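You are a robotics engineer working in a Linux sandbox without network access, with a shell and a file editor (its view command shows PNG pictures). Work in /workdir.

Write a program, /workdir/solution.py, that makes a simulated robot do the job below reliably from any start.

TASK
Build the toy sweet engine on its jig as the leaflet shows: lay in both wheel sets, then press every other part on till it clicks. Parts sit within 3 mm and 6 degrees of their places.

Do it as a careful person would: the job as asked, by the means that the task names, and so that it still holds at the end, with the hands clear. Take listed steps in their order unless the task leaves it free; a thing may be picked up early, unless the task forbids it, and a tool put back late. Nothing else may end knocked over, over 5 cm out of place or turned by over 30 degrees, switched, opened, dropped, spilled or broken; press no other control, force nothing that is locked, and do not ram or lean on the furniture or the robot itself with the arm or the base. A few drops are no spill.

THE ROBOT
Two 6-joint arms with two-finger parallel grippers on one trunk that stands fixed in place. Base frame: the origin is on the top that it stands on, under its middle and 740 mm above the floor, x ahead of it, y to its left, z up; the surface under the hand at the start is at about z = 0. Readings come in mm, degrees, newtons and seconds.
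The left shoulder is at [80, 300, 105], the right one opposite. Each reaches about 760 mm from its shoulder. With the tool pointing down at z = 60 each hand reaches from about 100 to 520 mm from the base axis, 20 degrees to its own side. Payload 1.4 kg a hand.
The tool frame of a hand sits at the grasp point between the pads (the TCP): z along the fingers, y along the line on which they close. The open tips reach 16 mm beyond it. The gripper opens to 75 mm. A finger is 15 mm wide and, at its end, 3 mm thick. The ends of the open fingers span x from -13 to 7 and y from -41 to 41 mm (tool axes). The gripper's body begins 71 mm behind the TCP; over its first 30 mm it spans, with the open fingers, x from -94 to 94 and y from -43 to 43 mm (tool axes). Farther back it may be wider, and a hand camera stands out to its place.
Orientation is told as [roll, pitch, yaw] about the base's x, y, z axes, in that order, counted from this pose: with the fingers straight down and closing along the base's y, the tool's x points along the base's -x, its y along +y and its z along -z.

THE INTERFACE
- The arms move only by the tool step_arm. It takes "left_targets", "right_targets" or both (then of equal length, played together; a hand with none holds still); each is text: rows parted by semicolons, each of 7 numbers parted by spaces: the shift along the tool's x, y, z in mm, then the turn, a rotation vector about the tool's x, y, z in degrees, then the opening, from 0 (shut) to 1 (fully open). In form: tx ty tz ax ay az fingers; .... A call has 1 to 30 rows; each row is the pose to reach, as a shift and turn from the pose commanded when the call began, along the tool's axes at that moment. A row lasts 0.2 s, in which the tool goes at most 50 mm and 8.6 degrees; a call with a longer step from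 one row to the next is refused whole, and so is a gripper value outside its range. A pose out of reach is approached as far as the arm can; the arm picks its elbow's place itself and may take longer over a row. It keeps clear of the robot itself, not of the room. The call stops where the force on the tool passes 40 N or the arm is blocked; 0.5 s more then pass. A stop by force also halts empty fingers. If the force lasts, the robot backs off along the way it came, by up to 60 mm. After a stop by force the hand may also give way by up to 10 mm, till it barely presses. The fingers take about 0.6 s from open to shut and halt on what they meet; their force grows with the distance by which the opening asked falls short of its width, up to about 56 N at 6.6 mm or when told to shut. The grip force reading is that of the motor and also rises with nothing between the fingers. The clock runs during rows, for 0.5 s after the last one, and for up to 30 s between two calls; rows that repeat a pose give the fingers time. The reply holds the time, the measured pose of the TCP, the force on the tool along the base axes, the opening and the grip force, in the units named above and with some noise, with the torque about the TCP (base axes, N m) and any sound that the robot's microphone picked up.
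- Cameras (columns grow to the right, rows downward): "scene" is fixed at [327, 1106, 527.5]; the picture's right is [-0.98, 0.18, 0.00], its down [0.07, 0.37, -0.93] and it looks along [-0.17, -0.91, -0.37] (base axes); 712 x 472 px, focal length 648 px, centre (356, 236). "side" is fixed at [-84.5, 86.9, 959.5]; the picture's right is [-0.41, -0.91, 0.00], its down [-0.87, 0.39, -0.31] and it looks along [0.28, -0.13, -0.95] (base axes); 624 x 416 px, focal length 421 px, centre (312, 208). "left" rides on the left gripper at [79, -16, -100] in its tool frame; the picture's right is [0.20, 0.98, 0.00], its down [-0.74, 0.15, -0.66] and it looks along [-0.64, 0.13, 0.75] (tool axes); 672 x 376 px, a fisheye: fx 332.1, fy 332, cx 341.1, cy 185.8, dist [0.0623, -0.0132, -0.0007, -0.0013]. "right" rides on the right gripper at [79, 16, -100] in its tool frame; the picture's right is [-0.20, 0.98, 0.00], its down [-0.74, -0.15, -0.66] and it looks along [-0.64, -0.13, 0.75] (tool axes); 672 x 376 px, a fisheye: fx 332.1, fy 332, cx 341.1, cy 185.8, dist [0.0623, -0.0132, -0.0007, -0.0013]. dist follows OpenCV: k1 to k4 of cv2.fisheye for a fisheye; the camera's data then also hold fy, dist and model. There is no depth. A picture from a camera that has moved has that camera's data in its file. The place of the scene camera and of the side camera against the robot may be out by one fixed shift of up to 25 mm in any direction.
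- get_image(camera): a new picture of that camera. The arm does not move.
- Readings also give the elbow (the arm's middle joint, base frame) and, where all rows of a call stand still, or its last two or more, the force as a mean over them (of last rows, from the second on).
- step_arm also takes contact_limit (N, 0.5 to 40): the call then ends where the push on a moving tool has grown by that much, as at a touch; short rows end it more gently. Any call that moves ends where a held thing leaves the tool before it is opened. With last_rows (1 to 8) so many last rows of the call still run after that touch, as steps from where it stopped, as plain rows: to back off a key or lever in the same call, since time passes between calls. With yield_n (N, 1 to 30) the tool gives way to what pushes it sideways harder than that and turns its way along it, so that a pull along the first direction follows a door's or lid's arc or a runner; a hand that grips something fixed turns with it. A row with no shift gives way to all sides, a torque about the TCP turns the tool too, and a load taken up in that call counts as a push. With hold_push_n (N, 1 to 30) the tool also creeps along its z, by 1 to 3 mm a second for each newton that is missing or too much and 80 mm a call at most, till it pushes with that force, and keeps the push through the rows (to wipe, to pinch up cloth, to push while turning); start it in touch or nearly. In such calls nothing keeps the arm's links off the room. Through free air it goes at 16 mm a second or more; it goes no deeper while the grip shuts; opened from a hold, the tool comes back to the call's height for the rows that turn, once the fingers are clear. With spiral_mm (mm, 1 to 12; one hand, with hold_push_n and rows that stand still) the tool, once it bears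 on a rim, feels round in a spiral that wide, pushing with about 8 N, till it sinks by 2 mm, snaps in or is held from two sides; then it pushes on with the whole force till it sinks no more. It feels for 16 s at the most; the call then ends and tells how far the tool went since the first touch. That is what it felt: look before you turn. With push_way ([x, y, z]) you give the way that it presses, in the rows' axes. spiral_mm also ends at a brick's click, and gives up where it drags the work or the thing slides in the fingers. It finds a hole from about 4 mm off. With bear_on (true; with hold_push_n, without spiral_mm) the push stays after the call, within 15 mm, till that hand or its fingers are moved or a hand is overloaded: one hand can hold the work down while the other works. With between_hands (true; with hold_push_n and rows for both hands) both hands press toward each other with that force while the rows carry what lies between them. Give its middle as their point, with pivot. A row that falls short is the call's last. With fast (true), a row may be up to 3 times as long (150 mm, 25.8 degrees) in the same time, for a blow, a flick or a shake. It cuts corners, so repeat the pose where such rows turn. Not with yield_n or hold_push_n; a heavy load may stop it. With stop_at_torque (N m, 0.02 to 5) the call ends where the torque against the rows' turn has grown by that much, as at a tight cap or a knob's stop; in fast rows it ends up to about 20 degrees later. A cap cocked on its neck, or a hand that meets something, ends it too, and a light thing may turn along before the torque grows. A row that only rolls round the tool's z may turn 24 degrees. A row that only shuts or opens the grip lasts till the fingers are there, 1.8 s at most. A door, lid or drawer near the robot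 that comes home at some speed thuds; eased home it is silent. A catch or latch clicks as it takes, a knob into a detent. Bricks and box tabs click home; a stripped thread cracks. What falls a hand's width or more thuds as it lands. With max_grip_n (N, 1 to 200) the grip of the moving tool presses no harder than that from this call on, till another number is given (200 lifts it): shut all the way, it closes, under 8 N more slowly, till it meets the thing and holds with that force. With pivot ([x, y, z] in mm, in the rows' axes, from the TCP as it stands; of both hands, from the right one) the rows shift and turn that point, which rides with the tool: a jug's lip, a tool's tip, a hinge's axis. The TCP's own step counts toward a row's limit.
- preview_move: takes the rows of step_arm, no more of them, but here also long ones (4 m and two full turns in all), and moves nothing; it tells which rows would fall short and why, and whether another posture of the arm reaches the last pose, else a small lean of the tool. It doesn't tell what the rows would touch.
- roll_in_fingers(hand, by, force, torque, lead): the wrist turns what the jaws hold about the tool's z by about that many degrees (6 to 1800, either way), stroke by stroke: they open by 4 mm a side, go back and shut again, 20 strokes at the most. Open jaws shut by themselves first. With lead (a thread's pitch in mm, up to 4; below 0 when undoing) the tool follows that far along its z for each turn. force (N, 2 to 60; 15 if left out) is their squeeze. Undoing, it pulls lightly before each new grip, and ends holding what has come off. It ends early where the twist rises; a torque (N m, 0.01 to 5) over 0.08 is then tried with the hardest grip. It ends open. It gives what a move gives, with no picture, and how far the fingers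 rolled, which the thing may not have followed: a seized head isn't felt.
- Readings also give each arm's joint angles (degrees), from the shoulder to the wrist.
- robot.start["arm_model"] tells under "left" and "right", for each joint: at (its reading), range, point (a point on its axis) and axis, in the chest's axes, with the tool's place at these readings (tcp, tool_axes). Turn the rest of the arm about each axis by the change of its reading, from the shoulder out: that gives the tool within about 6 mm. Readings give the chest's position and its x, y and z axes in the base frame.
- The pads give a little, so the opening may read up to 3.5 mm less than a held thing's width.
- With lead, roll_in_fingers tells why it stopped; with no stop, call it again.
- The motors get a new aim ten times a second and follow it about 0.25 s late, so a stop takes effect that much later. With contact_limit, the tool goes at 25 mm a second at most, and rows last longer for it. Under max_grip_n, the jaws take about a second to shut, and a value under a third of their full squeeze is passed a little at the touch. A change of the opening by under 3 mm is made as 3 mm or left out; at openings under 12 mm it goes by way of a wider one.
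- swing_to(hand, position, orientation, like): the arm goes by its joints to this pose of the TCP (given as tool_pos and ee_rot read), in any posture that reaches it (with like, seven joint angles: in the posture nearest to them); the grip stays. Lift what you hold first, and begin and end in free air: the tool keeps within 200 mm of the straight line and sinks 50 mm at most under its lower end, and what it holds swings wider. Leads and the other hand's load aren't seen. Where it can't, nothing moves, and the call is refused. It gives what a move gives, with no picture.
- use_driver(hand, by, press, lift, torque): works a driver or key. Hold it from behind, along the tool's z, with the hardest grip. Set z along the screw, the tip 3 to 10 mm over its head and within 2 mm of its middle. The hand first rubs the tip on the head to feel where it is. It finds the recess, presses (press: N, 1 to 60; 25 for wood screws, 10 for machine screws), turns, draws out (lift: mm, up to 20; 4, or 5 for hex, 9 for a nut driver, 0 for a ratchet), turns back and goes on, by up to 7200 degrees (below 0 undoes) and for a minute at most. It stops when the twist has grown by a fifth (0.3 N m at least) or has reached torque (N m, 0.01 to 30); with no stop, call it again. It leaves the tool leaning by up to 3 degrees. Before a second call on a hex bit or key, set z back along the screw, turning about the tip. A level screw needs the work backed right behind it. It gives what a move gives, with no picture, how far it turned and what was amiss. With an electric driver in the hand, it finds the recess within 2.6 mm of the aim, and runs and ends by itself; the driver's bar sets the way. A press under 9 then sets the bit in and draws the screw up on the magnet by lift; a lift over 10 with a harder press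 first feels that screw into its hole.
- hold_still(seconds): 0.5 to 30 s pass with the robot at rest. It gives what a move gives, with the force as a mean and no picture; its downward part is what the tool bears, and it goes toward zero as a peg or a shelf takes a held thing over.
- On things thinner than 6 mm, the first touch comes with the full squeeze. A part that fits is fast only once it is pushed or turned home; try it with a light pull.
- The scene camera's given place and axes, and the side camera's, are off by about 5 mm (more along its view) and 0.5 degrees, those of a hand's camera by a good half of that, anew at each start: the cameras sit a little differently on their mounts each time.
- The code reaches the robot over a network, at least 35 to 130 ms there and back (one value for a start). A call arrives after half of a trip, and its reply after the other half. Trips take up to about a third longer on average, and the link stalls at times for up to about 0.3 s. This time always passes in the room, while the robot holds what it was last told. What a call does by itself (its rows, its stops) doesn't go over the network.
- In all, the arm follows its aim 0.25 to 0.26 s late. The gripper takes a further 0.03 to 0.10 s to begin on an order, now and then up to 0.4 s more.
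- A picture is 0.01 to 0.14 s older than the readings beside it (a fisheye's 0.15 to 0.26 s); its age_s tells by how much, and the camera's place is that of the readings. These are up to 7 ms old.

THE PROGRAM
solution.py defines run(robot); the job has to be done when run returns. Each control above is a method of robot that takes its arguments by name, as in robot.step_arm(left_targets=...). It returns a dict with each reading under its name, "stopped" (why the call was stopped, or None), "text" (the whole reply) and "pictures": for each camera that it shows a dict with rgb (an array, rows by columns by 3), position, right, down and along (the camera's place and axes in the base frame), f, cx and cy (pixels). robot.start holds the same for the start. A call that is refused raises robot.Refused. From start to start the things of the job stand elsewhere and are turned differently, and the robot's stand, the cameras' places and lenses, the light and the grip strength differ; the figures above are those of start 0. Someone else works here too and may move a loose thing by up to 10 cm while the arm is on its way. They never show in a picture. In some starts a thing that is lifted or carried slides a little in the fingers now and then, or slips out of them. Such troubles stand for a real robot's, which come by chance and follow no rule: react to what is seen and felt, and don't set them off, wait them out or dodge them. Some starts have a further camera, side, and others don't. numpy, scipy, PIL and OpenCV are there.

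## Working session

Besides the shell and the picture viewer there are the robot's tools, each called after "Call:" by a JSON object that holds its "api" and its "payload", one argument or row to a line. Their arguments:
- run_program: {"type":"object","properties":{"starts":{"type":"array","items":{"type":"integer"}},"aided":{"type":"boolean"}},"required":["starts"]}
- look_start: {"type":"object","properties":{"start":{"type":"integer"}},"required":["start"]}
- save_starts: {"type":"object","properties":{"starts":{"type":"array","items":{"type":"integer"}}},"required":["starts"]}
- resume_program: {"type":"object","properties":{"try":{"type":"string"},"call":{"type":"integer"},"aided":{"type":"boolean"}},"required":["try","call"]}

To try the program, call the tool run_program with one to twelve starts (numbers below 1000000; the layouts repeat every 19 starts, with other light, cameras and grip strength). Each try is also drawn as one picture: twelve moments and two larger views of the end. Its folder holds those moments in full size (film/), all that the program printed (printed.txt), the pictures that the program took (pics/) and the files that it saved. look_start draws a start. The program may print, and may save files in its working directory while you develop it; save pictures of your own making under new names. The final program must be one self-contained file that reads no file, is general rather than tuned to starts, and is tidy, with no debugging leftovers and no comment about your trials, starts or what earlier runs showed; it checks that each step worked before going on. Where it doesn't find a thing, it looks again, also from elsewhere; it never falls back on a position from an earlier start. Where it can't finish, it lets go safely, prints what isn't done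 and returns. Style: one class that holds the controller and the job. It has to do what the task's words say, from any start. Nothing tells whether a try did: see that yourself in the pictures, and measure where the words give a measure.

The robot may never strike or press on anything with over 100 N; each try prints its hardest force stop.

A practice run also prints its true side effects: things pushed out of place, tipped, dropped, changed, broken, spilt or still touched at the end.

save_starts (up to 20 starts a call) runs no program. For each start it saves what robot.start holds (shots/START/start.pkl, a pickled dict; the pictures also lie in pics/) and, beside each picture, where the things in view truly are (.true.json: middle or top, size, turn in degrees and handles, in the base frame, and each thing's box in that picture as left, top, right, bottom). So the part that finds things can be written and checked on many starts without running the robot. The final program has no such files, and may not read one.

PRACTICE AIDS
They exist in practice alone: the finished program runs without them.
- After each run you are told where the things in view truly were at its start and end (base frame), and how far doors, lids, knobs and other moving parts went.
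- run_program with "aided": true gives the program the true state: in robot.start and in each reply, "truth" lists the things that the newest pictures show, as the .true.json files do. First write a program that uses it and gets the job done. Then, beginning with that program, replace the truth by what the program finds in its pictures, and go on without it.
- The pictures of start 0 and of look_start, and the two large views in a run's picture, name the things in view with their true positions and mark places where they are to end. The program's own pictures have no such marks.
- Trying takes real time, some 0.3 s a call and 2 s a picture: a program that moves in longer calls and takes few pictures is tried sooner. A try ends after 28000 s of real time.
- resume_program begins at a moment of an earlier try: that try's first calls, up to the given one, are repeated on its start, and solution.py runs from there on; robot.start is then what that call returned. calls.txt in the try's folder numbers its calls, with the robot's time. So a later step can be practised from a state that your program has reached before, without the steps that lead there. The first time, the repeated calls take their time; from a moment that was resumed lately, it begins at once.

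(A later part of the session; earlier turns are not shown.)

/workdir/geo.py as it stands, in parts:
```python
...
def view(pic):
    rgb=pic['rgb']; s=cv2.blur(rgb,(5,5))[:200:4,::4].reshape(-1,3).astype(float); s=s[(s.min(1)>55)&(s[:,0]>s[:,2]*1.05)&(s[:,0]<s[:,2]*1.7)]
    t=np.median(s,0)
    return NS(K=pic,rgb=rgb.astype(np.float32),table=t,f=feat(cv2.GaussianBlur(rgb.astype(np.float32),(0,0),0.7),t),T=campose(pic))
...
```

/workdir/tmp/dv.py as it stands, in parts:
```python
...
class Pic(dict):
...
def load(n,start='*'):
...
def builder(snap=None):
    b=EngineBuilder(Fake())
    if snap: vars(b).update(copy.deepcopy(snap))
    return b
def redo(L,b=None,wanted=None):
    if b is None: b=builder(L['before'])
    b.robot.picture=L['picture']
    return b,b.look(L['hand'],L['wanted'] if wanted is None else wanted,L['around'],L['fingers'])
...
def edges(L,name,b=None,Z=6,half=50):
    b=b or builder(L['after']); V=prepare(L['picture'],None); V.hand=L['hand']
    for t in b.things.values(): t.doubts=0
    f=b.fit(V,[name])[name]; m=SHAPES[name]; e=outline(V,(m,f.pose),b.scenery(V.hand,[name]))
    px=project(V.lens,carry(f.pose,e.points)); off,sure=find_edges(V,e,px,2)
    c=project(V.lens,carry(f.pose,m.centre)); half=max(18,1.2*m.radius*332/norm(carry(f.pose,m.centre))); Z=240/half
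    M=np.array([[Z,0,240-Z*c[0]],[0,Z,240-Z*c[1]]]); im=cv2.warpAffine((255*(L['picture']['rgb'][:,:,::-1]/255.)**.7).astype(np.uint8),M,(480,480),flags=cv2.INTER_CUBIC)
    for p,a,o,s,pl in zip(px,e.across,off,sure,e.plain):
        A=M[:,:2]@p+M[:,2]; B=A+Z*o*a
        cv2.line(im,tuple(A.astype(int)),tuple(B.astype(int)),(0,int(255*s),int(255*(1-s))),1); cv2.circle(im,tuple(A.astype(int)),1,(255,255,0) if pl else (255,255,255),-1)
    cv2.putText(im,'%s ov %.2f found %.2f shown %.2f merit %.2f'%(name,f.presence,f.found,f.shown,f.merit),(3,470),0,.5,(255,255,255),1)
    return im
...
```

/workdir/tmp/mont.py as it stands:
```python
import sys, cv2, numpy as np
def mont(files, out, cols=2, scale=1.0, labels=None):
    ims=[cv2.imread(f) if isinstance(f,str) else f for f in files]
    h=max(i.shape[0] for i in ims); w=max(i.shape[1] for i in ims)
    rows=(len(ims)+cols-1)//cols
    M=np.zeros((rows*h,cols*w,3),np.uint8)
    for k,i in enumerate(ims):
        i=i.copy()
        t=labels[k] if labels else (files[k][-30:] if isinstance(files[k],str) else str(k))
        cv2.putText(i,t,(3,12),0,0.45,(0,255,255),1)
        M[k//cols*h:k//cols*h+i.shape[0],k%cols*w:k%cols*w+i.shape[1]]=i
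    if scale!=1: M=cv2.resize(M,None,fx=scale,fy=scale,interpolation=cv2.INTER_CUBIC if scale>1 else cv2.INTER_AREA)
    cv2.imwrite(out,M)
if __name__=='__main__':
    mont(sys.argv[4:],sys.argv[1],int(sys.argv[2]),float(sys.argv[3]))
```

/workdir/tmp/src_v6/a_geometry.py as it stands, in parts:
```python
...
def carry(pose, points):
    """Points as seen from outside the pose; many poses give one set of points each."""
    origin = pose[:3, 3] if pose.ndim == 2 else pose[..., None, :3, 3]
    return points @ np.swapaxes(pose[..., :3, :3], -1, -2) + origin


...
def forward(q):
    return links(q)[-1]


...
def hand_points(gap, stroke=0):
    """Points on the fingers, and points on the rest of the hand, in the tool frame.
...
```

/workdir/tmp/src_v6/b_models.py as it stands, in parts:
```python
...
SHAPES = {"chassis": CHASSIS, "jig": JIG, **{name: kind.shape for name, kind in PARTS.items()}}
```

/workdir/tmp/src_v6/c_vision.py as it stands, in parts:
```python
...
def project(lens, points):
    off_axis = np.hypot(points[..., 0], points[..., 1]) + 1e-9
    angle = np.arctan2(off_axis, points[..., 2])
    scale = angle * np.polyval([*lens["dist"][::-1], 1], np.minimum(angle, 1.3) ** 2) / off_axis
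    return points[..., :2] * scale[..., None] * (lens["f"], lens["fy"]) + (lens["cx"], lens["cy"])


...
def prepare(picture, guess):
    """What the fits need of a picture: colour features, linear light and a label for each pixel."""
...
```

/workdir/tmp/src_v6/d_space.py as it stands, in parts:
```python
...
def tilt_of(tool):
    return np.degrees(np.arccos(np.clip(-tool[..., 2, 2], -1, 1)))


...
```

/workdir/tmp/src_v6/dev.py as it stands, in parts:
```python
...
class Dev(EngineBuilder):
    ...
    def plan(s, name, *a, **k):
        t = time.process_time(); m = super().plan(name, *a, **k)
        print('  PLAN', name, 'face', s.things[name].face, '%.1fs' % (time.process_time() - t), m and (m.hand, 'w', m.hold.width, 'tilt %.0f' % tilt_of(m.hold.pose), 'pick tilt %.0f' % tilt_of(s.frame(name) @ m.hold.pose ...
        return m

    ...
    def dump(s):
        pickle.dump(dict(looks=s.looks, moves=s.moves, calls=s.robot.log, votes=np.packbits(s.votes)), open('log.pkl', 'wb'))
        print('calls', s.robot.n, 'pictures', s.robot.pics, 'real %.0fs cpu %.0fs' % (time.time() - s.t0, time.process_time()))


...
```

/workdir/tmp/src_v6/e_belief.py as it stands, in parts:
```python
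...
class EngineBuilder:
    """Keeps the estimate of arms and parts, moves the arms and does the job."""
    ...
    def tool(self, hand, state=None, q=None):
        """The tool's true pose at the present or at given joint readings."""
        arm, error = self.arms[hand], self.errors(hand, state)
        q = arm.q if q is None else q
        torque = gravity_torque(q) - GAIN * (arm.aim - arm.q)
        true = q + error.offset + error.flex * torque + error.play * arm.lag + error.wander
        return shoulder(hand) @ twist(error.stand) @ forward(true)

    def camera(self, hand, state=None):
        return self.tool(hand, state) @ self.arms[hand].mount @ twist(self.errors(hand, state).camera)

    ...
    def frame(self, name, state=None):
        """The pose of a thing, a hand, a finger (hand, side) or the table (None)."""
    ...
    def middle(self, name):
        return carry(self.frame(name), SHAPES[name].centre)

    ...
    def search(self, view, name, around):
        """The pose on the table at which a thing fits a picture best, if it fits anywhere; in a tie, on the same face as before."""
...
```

View /workdir/tmp/a.png

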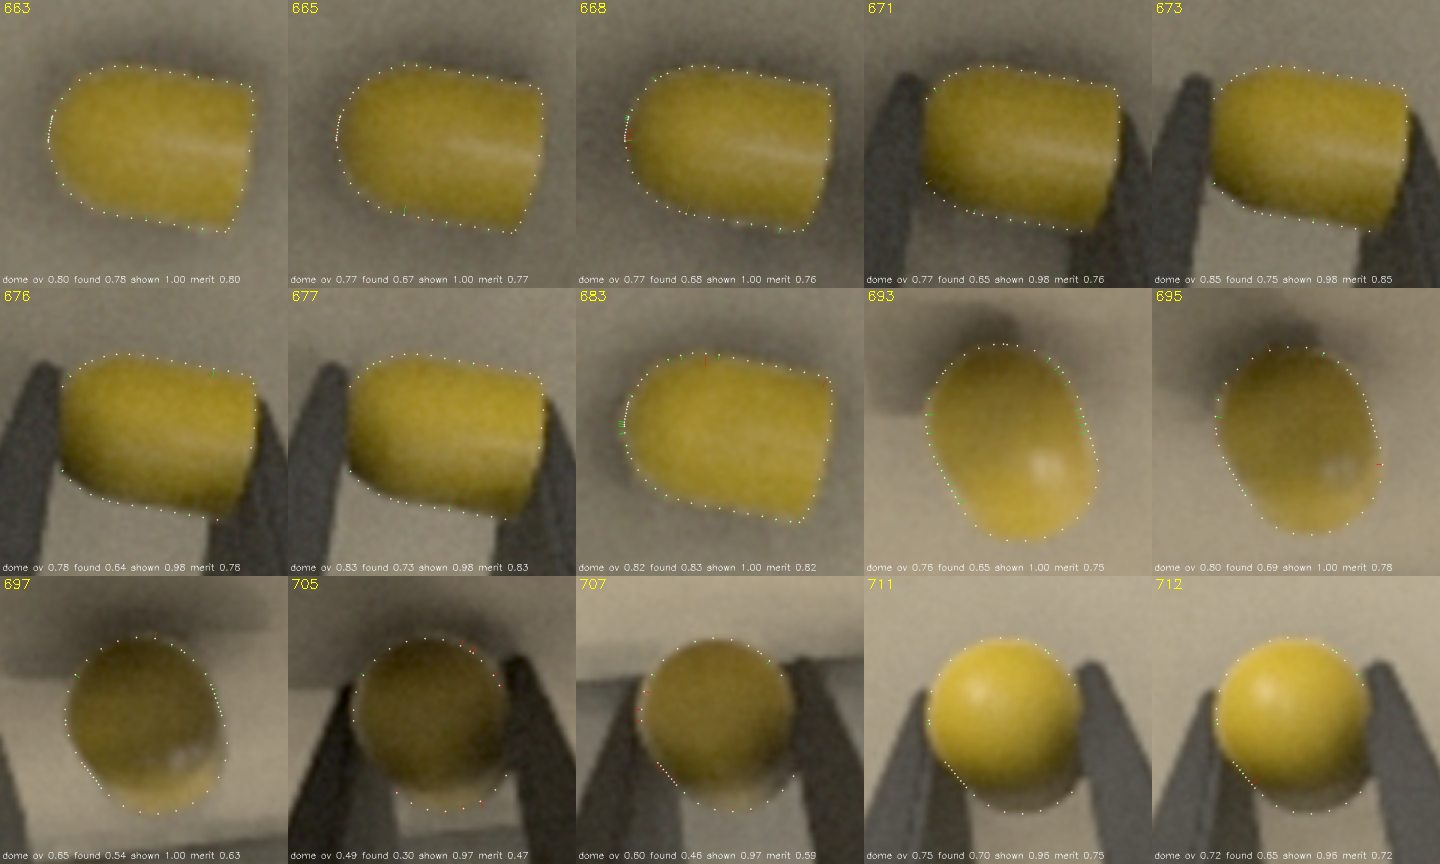

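```bash
cd /workdir && cat > tmp/puts.py <<'E'
import re,glob,sys,numpy as np,collections
S=collections.Counter()
for f in sorted(glob.glob('/workdir/runs/%s_start*/printed.txt'%sys.argv[1])):
    L=open(f).read().split('\n'); plan=None
    for i,l in enumerate(L):
        m=re.match(r"  PLAN (.*) face (\d) .*\('(\w+)', 'w', (\d+), 'tilt (\d+)', 'pick tilt (\d+)', 'to face', (\w+), array\(\[(.*)\]\)",l)
        if m: plan=m.groups()
        m=re.match(r"   #(\d+) put True face (\d) \[(.*)\]",l)
        if m:
            p=np.array(m[3].split(),float); g=np.array(plan[7].split(','),float); d=np.linalg.norm((p-g)[:2])
            bad=m[2]!=plan[6] or d>(16 if plan[0] in('dome','chimney') and plan[6]=='0' else 32)
            S[(plan[0],plan[1],plan[6],plan[3],plan[4] if plan[0] in('dome','chimney') and plan[6]=='0' else '',bad)]+=1
            if bad: print(f.split('/')[-2],m[1],plan[:7],'->face',m[2],'%.0f'%d,L[i+1].strip())
for k in sorted(S): print(k,S[k],end='; ')
E
python3 tmp/puts.py '02[0-3]'; grep -h "fingers missed it" -B8 runs/02[0-3]*/printed.txt | grep "PLAN\|MISHAP" | cut -c1-150
```

```text
021_start7 809 ('dome', '1', 'right', '15', '50', '40', '0') ->face 1 19 TRUE steam dome [187.0, -132.0, 8.0] -169.0 90
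022_start13 490 ('bunker', '1', 'right', '32', '50', '40', '0') ->face 1 38 TRUE coal bunker [291.0, -425.0, 11.0] 63.0 90
022_start20 806 ('dome', '1', 'right', '15', '50', '40', '0') ->face 1 11 TRUE steam dome [172.0, -147.0, 8.0] -133.0 90
022_start22 818 ('dome', '1', 'left', '15', '50', '40', '0') ->face 1 22 TRUE steam dome [402.0, 84.0, 8.0] 5.0 90
022_start29 394 ('bunker', '1', 'left', '32', '50', '40', '0') ->face 1 20 TRUE coal bunker [111.0, -125.0, 11.0] -7.0 90
023_start35 718 ('dome', '1', 'right', '15', '50', '40', '0') ->face 0 29 TRUE steam dome [304.0, -160.0, 10.0] 137.0 180
023_start35 1172 ('dome', '1', 'right', '15', '50', '40', '0') ->face 1 22 TRUE steam dome [126.0, -120.0, 8.0] -122.0 90
023_start36 706 ('dome', '1', 'right', '15', '50', '40', '0') ->face 1 19 TRUE steam dome [123.0, -106.0, 8.0] 48.0 90
('boiler', '1', '0', '70', '', np.False_) 38; ('boiler', '1', '1', '39', '', np.False_) 5; ('boiler', '1', '1', '70', '', np.False_) 8; ('boiler', '3', '0', '70', '', np.False_) 4; ('boiler', '3', '3', '70', '', np.False_) 3; ('bunker', '0', '0', '32', '', np.False_) 2; ('bunker', '1', '0', '32', '', np.False_) 43; ('bunker', '1', '0', '32', '', True) 2; ('bunker', '1', '1', '26', '', np.False_) 5; ('bunker', '1', '1', '32', '', np.False_) 15; ('cab', '1', '0', '36', '', np.False_) 42; ('cab', '1', '1', '36', '', np.False_) 20; ('cab', '1', '1', '52', '', np.False_) 2; ('cab', '2', '0', '32', '', np.False_) 5; ('cab', '2', '2', '32', '', np.False_) 3; ('chimney', '1', '0', '14', '50', np.False_) 2; ('chimney', '1', '0', '21', '40', np.False_) 10; ('chimney', '1', '0', '21', '45', np.False_) 21; ('chimney', '1', '0', '21', '50', np.False_) 6; ('chimney', '1', '0', '21', '55', np.False_) 1; ('chimney', '1', '0', '21', '60', np.False_) 4; ('chimney',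 '1', '1', '14', '', np.False_) 1; ('chimney', '1', '1', '21', '', np.False_) 21; ('chimney', '1', '1', '27', '', np.False_) 4; ('deck', '0', '0', '34', '', np.False_) 13; ('dome', '1', '0', '15', '50', np.False_) 24; ('dome', '1', '0', '15', '50', True) 6; ('dome', '1', '0', '15', '55', np.False_) 15; ('dome', '1', '1', '15', '', np.False_) 17; ('dome', '1', '1', '19', '', np.False_) 5; ('rear wheels', '0', '0', '28', '', np.False_) 2; ('rear wheels', '0', '0', '49', '', np.False_) 1;   PLAN chimney face 1 2.4s ('right', 'w', 21, 'tilt 90', 'pick tilt 9', 'to face', 1, array([ 171., -181.,    7.]), 'cost 10.0')
  PLAN chimney face 1 2.1s ('right', 'w', 14, 'tilt 75', 'pick tilt 7', 'to face', 1, array([ 151., -131.,    7.]), 'cost 10.4')
   MISHAP #910 chimney: the fingers missed it
  PLAN chimney face 1 2.1s ('right', 'w', 21, 'tilt 90', 'pick tilt 9', 'to face', 1, array([ 171., -181.,    7.]), 'cost 10.0')
  PLAN chimney face 1 2.2s ('right', 'w', 14, 'tilt 75', 'pick tilt 7', 'to face', 1, array([ 151., -131.,    7.]), 'cost 10.4')
   MISHAP #665 chimney: the fingers missed it
  PLAN chimney face 1 2.4s ('right', 'w', 14, 'tilt 50', 'pick tilt 31', 'to face', 0, array([ 128., -130.,    1.]), 'cost 7.6')
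   MISHAP #521 chimney: the fingers missed it
  PLAN chimney face 1 2.4s ('left', 'w', 21, 'tilt 75', 'pick tilt 6', 'to face', 1, array([ 143., -130.,    7.]), 'cost 10.1')
  PLAN chimney face 1 2.5s ('right', 'w', 14, 'tilt 50', 'pick tilt 31', 'to face', 0, array([ 128., -130.,    1.]), 'cost 10.6')
   MISHAP #546 chimney: the fingers missed it
  PLAN chimney face 1 3.1s ('right', 'w', 27, 'tilt 90', 'pick tilt 17', 'to face', 1, array([ 271., -197.,    7.]), 'cost 12.2')
  PLAN chimney face 1 3.2s ('right', 'w', 14, 'tilt 60', 'pick tilt 21', 'to face', 1, array([ 181., -171.,    7.]), 'cost 13.5')
   MISHAP #540 chimney: the fingers missed it
  PLAN chimney face 1 3.0s ('left', 'w', 14, 'tilt 75', 'pick tilt 7', 'to face', 1, array([413., 253.,   7.]), 'cost 10.8')
   MISHAP #643 chimney: the fingers missed it
  PLAN boiler face 1 1.2s ('right', 'w', 39, 'tilt 90', 'pick tilt 10', 'to face', 1, array([ 292., -302.,   11.]), 'cost 12.3')
   MISHAP #195 boiler: the fingers missed it
```

```bash
cd /workdir && cat > tmp/x.py <<'E'
from dv import *
import re
for d in sorted(glob.glob('/workdir/runs/02[123]_*')):
    txt=open(d+'/printed.txt').read().split('\n'); G=None
    for i,l in enumerate(txt):
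        m=re.match(r"  PLAN (.*) face (\d) .*\('(\w+)', 'w', (\d+), 'tilt (\d+)', 'pick tilt (\d+)', 'to face', (\w+), array\(\[(.*)\]\)",l)
        if m: plan=m.groups()
        m=re.match(r"   #(\d+) put True face (\d) \[(.*)\]",l)
        if m and plan[0] in('dome','bunker') and plan[6]=='0' and plan[4]=='50' and (plan[0]=='dome' or m[2]!='0'):
            G=G or pickle.load(open(d+'/log.pkl','rb')); n=int(m[1]); h=plan[2]
            L=[L for L in G['looks'] if L['n']<n][-1]; b=builder(dict(L['after']))
            mv=[x for x in G['moves'] if x[0]<n and x[4]=='sink'][-1]; nx=[x for x in G['moves'] if x[0]>mv[0]][:2]
            b.arms[h].q,b.arms[h].aim=mv[6],mv[7]; T=b.frame(plan[0]); f,bo=hand_points(15)
            print(d[-11:],n,plan[0],'bottom %.1f lean %.0f tool %.0f fing %.1f body %.1f'%(carry(T,SHAPES[plan[0]].corners)[:,2].min(),np.degrees(np.arccos(T[2,2])),tilt_of(b.tool(h)),carry(b.tool(h),f)[:,2].min(),carry(b.tool(h),bo)[:,2].min()),'F',mv[8][2],'true lean',[t['tilt'] for t in L['truth'] if plan[0] in t['name']],'moved',(forward(nx[1][6])-forward(mv[6]))[:3,3],'end tilt',txt[i+1].split()[-1])
E
python3 tmp/x.py
```

```text
021_start11 704 dome bottom -0.0 lean 12 tool 38 fing 2.5 body 12.8 F 6.2 true lean [12] moved [0.5 0.3 0.3] end tilt 0
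021_start12 691 dome bottom 3.2 lean 12 tool 40 fing 5.8 body 11.8 F 8.6 true lean [13] moved [-1.   0.1  0.3] end tilt 0
021_start16 736 dome bottom -1.1 lean 12 tool 38 fing 1.4 body 12.4 F 2.0 true lean [12] moved [0.1 0.5 1.2] end tilt 0
021_start17 688 dome bottom 1.4 lean 12 tool 38 fing 2.7 body 13.2 F 5.1 true lean [12] moved [ 0.2 -0.2  0.5] end tilt 0
021_start18 678 dome bottom 0.3 lean 12 tool 39 fing 4.2 body 11.3 F 5.4 true lean [12] moved [-3.3 -0.   2.2] end tilt 0
/021_start5 774 dome bottom 1.1 lean 12 tool 40 fing 5.2 body 11.8 F 5.3 true lean [12] moved [-0.1  1.4  1.1] end tilt 0
/021_start7 809 dome bottom 4.1 lean 11 tool 41 fing 6.4 body 11.7 F 8.7 true lean [12] moved [-0.1  0.4  0.4] end tilt 90
/021_start7 835 dome bottom 2.5 lean 11 tool 40 fing 5.3 body 12.0 F 9.6 true lean [12] moved [-0.5  0.1  0.8] end tilt 0
022_start13 490 bunker bottom 7.4 lean 7 tool 45 fing 15.2 body 11.5 F 11.5 true lean [8] moved [-0.2 -0.4  1. ] end tilt 90
022_start15 654 dome bottom -0.4 lean 12 tool 39 fing 2.5 body 12.0 F 2.5 true lean [12] moved [-1.1 -0.9  1.3] end tilt 0
022_start20 806 dome bottom 5.0 lean 11 tool 41 fing 8.1 body 11.5 F 9.8 true lean [12] moved [-0.1 -0.1  1. ] end tilt 90
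022_start21 682 dome bottom 6.7 lean 12 tool 41 fing 8.9 body 11.6 F 4.4 true lean [12] moved [ 0.9 -1.6  2.4] end tilt 90
022_start22 818 dome bottom 4.6 lean 12 tool 39 fing 6.8 body 14.4 F 5.1 true lean [168] moved [ 0.2 -0.3  0.5] end tilt 90
022_start22 844 dome bottom 2.5 lean 12 tool 39 fing 3.6 body 12.4 F 4.3 true lean [12] moved [-2.2 -0.2  1.3] end tilt 0
022_start27 686 dome bottom 0.3 lean 12 tool 39 fing 4.4 body 13.1 F 3.6 true lean [12] moved [-1.9  0.9  1.2] end tilt 0
022_start29 394 bunker bottom 9.6 lean 8 tool 45 fing 17.8 body 11.6 F 7.6 true lean [21] moved [ 0.4 -2.4  2.1] end tilt 90
022_start29 624 dome bottom 0.3 lean 12 tool 39 fing 3.7 body 13.4 F 2.1 true lean [12] moved [0.2 1.4 1.6] end tilt 0
022_start33 814 dome bottom 0.8 lean 12 tool 39 fing 3.8 body 11.9 F 4.4 true lean [11] moved [-2.4  0.9  1.4] end tilt 0
/022_start9 644 dome bottom 0.8 lean 12 tool 40 fing 5.7 body 12.1 F 5.5 true lean [12] moved [ 0.2 -0.4  0.4] end tilt 0
023_start26 812 dome bottom 2.3 lean 12 tool 39 fing 4.8 body 13.4 F 6.9 true lean [12] moved [0.4 0.2 0.5] end tilt 0
023_start30 606 dome bottom 0.5 lean 12 tool 38 fing 2.3 body 12.6 F 4.7 true lean [12] moved [0.2 0.  1. ] end tilt 0
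023_start31 614 dome bottom 4.2 lean 11 tool 39 fing 4.4 body 12.9 F 8.9 true lean [12] moved [-0.9 -0.4  0.8] end tilt 0
023_start35 718 dome bottom 4.0 lean 12 tool 40 fing 4.8 body 12.1 F 8.1 true lean [12] moved [-3.6  0.1  1.7] end tilt 180
023_start35 1172 dome bottom 6.7 lean 10 tool 41 fing 8.9 body 14.5 F 8.0 true lean [166] moved [0.1 0.2 0.4] end tilt 90
023_start36 706 dome bottom 4.8 lean 11 tool 39 fing 6.5 body 13.3 F 6.8 true lean [167] moved [-0.   0.1  0.3] end tilt 90
023_start36 732 dome bottom 1.8 lean 11 tool 39 fing 4.2 body 12.7 F 7.5 true lean [13] moved [0.5 0.1 0.2] end tilt 0
023_start37 668 dome bottom 0.2 lean 12 tool 38 fing 2.0 body 12.0 F 5.0 true lean [12] moved [-3.3 -0.7  1.7] end tilt 0
023_start38 682 dome bottom 0.5 lean 12 tool 40 fing 4.2 body 11.8 F 5.0 true lean [12] moved [0.3 0.5 0.3] end tilt 0
```

```bash
cd /workdir && cat > tmp/x.py <<'E'
from dv import *
old=EngineBuilder.fit
def fit(s,view,names,reach=None,without=()):
    r=old(s,view,names,reach,without)
    if 'dome' in names and LOG: f=r['dome']; print('      reach',reach,'face',s.things['dome'].face,'merit %.2f'%f.merit,'found %.2f'%f.found,(s.camera(view.hand)@f.pose)[:3,2])
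    return r
EngineBuilder.fit=fit
ims=[];tt=[]
for run,st,ns in((22,22,[786]),(23,35,[1143]),(23,36,[663,674]),(22,33,[762])):
    G=load(run,st)
    for n in ns:
        L=G['at'][n]; b=builder(L['before']); print(st,n,b.middle('dome'),b.frame('dome')[:3,2],b.things['dome'].merit,[(t['centre'],t['yaw'],t['tilt']) for t in L['truth'] if 'dome' in t['name']])
        LOG=1; b,V=redo(L); LOG=0; print('   ->',b.middle('dome'),b.frame('dome')[:3,2])
        ims.append(cv2.resize(edges(L,'dome'),None,fx=.6,fy=.6,interpolation=cv2.INTER_AREA)); tt.append('%d %d'%(st,n))
mont(ims,'/workdir/tmp/a.png',5,1,tt)
E
python3 tmp/x.py
```

```text
22 786 [386.01 168.78   7.57] [ 0.97 -0.22  0.  ] 0.6660037754129261 [([388.0, 169.0, 8.0], -13.0, 90)]
      reach None face 1 merit 0.65 found 0.47 [ 0.97 -0.23  0.  ]
      reach None face 1 merit 0.65 found 0.47 [ 0.97 -0.23  0.  ]
      reach 8 face 1 merit 0.71 found 0.55 [ 0.97 -0.23 -0.  ]
      reach 8 face 1 merit 0.73 found 0.63 [-0.98  0.19  0.  ]
      reach 8 face 0 merit 0.58 found 0.50 [ 0. -0.  1.]
   -> [382.94 169.71   7.53] [-0.98  0.19  0.  ]
35 1143 [ 280.7  -143.48    7.56] [-1.    0.07 -0.  ] 0.6075052902307393 [([287.0, -124.0, 8.0], 87.0, 90)]
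      reach None face 1 merit 0.00 found 0.00 [-1.    0.07 -0.  ]
      reach None face 1 merit 0.00 found 0.00 [-1.    0.06  0.  ]
      reach 8 face 1 merit 0.83 found 0.78 [-1.    0.02  0.  ]
      reach 8 face 1 merit 0.79 found 0.68 [ 1.   -0.02  0.  ]
      reach 8 face 0 merit 0.52 found 0.38 [0. 0. 1.]
      reach 8 face 1 merit 0.33 found 0.28 [-0.14  0.99 -0.  ]
      reach 8 face 1 merit 0.28 found 0.21 [-0.05 -1.   -0.  ]
   -> [ 279.31 -121.72    7.52] [-1.    0.02  0.  ]
36 663 [305.55 181.09   7.46] [-0.98 -0.21 -0.  ] 0.6862598544616832 [([309.0, 180.0, 8.0], 6.0, 90)]
      reach None face 1 merit 0.42 found 0.25 [-0.98 -0.21 -0.01]
      reach None face 1 merit 0.42 found 0.25 [-0.98 -0.22 -0.01]
      reach 8 face 1 merit 0.69 found 0.53 [ 1.    0.09 -0.  ]
      reach 8 face 1 merit 0.67 found 0.54 [-1.   -0.09  0.  ]
      reach 8 face 0 merit 0.46 found 0.35 [-0.  0.  1.]
      reach 8 face 1 merit 0.32 found 0.22 [-0.06  1.   -0.  ]
      reach 8 face 1 merit 0.27 found 0.22 [ 0.31 -0.95  0.  ]
   -> [308.82 181.76   7.54] [ 1.    0.09 -0.  ]
36 674 [308.82 181.76   7.54] [ 1.    0.09 -0.  ] 0.6940359177213272 [([309.0, 180.0, 8.0], 6.0, 90)]
      reach None face 1 merit 0.68 found 0.52 [1.   0.09 0.  ]
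      reach None face 1 merit 0.68 found 0.52 [1.   0.09 0.  ]
      reach 8 face 1 merit 0.77 found 0.67 [-0.99 -0.13  0.  ]
      reach 8 face 0 merit 0.74 found 0.65 [ 0. -0.  1.]
      reach 8 face 1 merit 0.70 found 0.55 [0.99 0.12 0.  ]
      reach 8 face 1 merit 0.33 found 0.32 [-0.12  0.99  0.  ]
   -> [305.19 180.72   7.54] [-0.99 -0.13  0.  ]
33 762 [372.65 188.36   7.84] [ 0.78 -0.63 -0.  ] 0.5568352331822917 [([369.0, 189.0, 8.0], 144.0, 90)]
      reach None face 1 merit 0.59 found 0.46 [ 0.78 -0.63  0.  ]
      reach None face 1 merit 0.59 found 0.46 [ 0.78 -0.63  0.  ]
      reach 8 face 1 merit 0.90 found 0.92 [-0.81  0.59  0.  ]
      reach 8 face 1 merit 0.62 found 0.48 [ 0.84 -0.55 -0.  ]
      reach 8 face 0 merit 0.59 found 0.55 [-0. -0.  1.]
   -> [370.14 190.13   7.52] [-0.81  0.59  0.  ]
```

View /workdir/tmp/a.png

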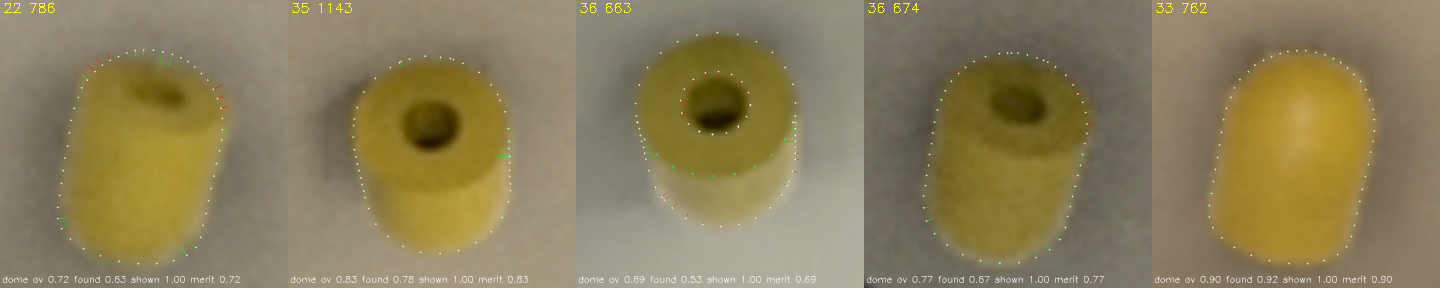

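```bash
cd /workdir && cat > tmp/domeset.py <<'E'
from dv import *
S=[]
for d in sorted(glob.glob('/workdir/runs/02[23]_*')):
    G=load(int(d.split('/')[-1][:3]),int(d.split('start')[-1])); t0=None; got=[]
    for L in G['looks']:
        t=[(t['centre'],t['yaw'],t['tilt']) for t in L['truth'] if 'dome' in t['name']]
        if not t: continue
        t0=t0 or t[0]
        th=L['after']['things'].get('dome')
        if th is None or th.parent is not None or t[0][0][2]>10.5: continue
        if t[0][2]==0: ax=np.array([0,0,1.])
        elif t[0][2]==180: ax=np.array([0,0,-1.])
        elif t[0]==t0: ax=np.array([np.cos(np.radians(t0[1])),np.sin(np.radians(t0[1])),0])
        else: continue
        b=builder(L['after']); m=carry(inv(b.camera(L['hand'])),b.middle('dome'))
        if norm(m)>400 or m[2]<0 or np.any(np.abs(project(L['picture'],m)-(336,188))>(300,160)): continue
        a=dict(L['after']); a['covariance']=a['covariance'].astype(np.float32)
        got.append((d[-11:],L['n'],L['hand'],dict(L['picture']),a,ax,norm(m),'dome' in L['wanted'] and L['around'] is not None))
    far=[g for g in got if not g[-1]]
    S+=[g for g in got if g[-1]]+far[::max(1,len(far)//6)]
pickle.dump(S,open('/workdir/tmp/domeset.pkl','wb')); print(len(S))
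E
python3 tmp/domeset.py; cat > tmp/dometest.py <<'E'
from dv import *
S=pickle.load(open('/workdir/tmp/domeset.pkl','rb'))
old=EngineBuilder.fit; C=[]
def fit(s,view,names,reach=None,without=()):
    r=old(s,view,names,reach,without); f=r['dome']; C.append((s.things['dome'].face,f.merit,f.found,f.length,f.shown,(s.camera(view.hand)@f.pose)[:3,2])); return r
EngineBuilder.fit=fit
def one(k):
    tag,n,h,pic,a,ax,dist,w=S[k]; a=dict(a); a['covariance']=a['covariance'].astype(float)+1e-5*np.eye(len(a['state'])); b=builder(a); V=prepare(Pic(pic),b.arms[h].table); V.hand=h; C.clear()
    b.search(V,'dome',b.middle('dome')); return [(c[:5]+(c[5]@ax>.9,)) for c in C if c[4]>.6 and c[1]>.5]
if __name__=='__main__':
    from multiprocessing import Pool
    R=Pool(2).map(one,range(len(S))); pickle.dump(R,open('/workdir/tmp/domeres.pkl','wb'))
    for p in (0,.1,.2,.3,.5):
      for pen in (0,.05):
        o={}
        for s,r in zip(S,R):
            key=('near' if s[6]<230 else 'far',int(s[5][2])); o.setdefault(key,[0,0,0])
            o[key][2 if not r else 0 if max(r,key=lambda c:(c[1]-pen*(c[0]==2))*(c[2]*c[3])**p)[5] else 1]+=1
        print(p,pen,sorted(o.items()))
E
OMP_NUM_THREADS=1 python3 tmp/dometest.py; sed -n '/^def hole/,/^def shape/p' src/b_models.py; grep -n "_HOLE" src/*.py | cut -c1-170
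```

```text
246
0 0 [(('far', -1), [0, 1, 0]), (('far', 0), [60, 8, 39]), (('near', -1), [0, 7, 0]), (('near', 0), [54, 17, 2]), (('near', 1), [58, 0, 0])]
0 0.05 [(('far', -1), [0, 1, 0]), (('far', 0), [60, 8, 39]), (('near', -1), [0, 7, 0]), (('near', 0), [54, 17, 2]), (('near', 1), [58, 0, 0])]
0.1 0 [(('far', -1), [0, 1, 0]), (('far', 0), [60, 8, 39]), (('near', -1), [0, 7, 0]), (('near', 0), [61, 10, 2]), (('near', 1), [58, 0, 0])]
0.1 0.05 [(('far', -1), [0, 1, 0]), (('far', 0), [60, 8, 39]), (('near', -1), [0, 7, 0]), (('near', 0), [61, 10, 2]), (('near', 1), [58, 0, 0])]
0.2 0 [(('far', -1), [0, 1, 0]), (('far', 0), [62, 6, 39]), (('near', -1), [0, 7, 0]), (('near', 0), [65, 6, 2]), (('near', 1), [58, 0, 0])]
0.2 0.05 [(('far', -1), [0, 1, 0]), (('far', 0), [62, 6, 39]), (('near', -1), [0, 7, 0]), (('near', 0), [65, 6, 2]), (('near', 1), [58, 0, 0])]
0.3 0 [(('far', -1), [0, 1, 0]), (('far', 0), [64, 4, 39]), (('near', -1), [0, 7, 0]), (('near', 0), [66, 5, 2]), (('near', 1), [58, 0, 0])]
0.3 0.05 [(('far', -1), [0, 1, 0]), (('far', 0), [64, 4, 39]), (('near', -1), [0, 7, 0]), (('near', 0), [66, 5, 2]), (('near', 1), [58, 0, 0])]
0.5 0 [(('far', -1), [0, 1, 0]), (('far', 0), [63, 5, 39]), (('near', -1), [0, 7, 0]), (('near', 0), [67, 4, 2]), (('near', 1), [58, 0, 0])]
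0.5 0.05 [(('far', -1), [0, 1, 0]), (('far', 0), [63, 5, 39]), (('near', -1), [0, 7, 0]), (('near', 0), [67, 4, 2]), (('near', 1), [58, 0, 0])]
def hole(colour, centre, radius, z):
    return disc(colour, "z", centre, radius, (z - 0.03, z + 0.03))


def shape(*solids, lowest=-np.inf, axis=(0, 0, 0)):
src/b_models.py:3:TABLE, GREY, BLACK, RED, ORANGE, YELLOW, GREEN, BLUE, WHITE, SWEETS, RED_HOLE, ORANGE_HOLE, GREEN_HOLE, BLUE_HOLE = range(14)
src/b_models.py:98:DECK = shape(box(RED, (-67.9, 67.9), (-17, 17), (0, 8.9)), hole(RED_HOLE, (-18, 0), 4.5, 8.9), hole(RED_HOLE, (18, 0), 3.3, 8.9),
src/b_models.py:104:               hole(GREEN_HOLE, (-22.2, 0), 4.5, 0), hole(GREEN_HOLE, (23.8, 0), 3.3, 0))
src/b_models.py:106:            *[hole(BLUE_HOLE, (0, s * 9), 3.3, 0) for s in BOTH], *[window(s, half) for s in BOTH for half in BOTH],
src/b_models.py:108:BUNKER = shape(box(ORANGE, (-10.4, 10.4), (-15.9, 15.9), (0, 22.6)), *[hole(ORANGE_HOLE, (0, s * 7), 3.3, 0) for s in BOTH],
src/b_models.py:114:             hole(ORANGE_HOLE, (0, 0), 3.3, 0), axis=(0, 0, 1))
src/c_vision.py:38:                                   (SWEETS, range(GREY, WHITE), 1), (SWEETS, [TABLE], 0.5), (RED_HOLE, [RED, BLACK], 1),
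src/c_vision.py:39:                                   (ORANGE_HOLE, [ORANGE, YELLOW, RED, BLACK], 1), (GREEN_HOLE, [GREEN, BLACK], 1),
src/c_vision.py:40:                                   (BLUE_HOLE, [BLUE, BLACK], 1), (GREEN, [BLACK], 0.4), (BLUE, [BLACK], 0.4)):
```

```bash
cd /workdir && ls && wc -l src/*.py
```

```text
core.py
geo.py
lib0.py
mk.sh
models.py
pics
runs
shots
solution.py
src
start0
tmp
   174 src/a_geometry.py
   154 src/b_models.py
   274 src/c_vision.py
    97 src/d_space.py
   151 src/dev.py
   390 src/e_belief.py
   157 src/f_motion.py
   186 src/g_plan.py
   313 src/h_job.py
  1896 total
```

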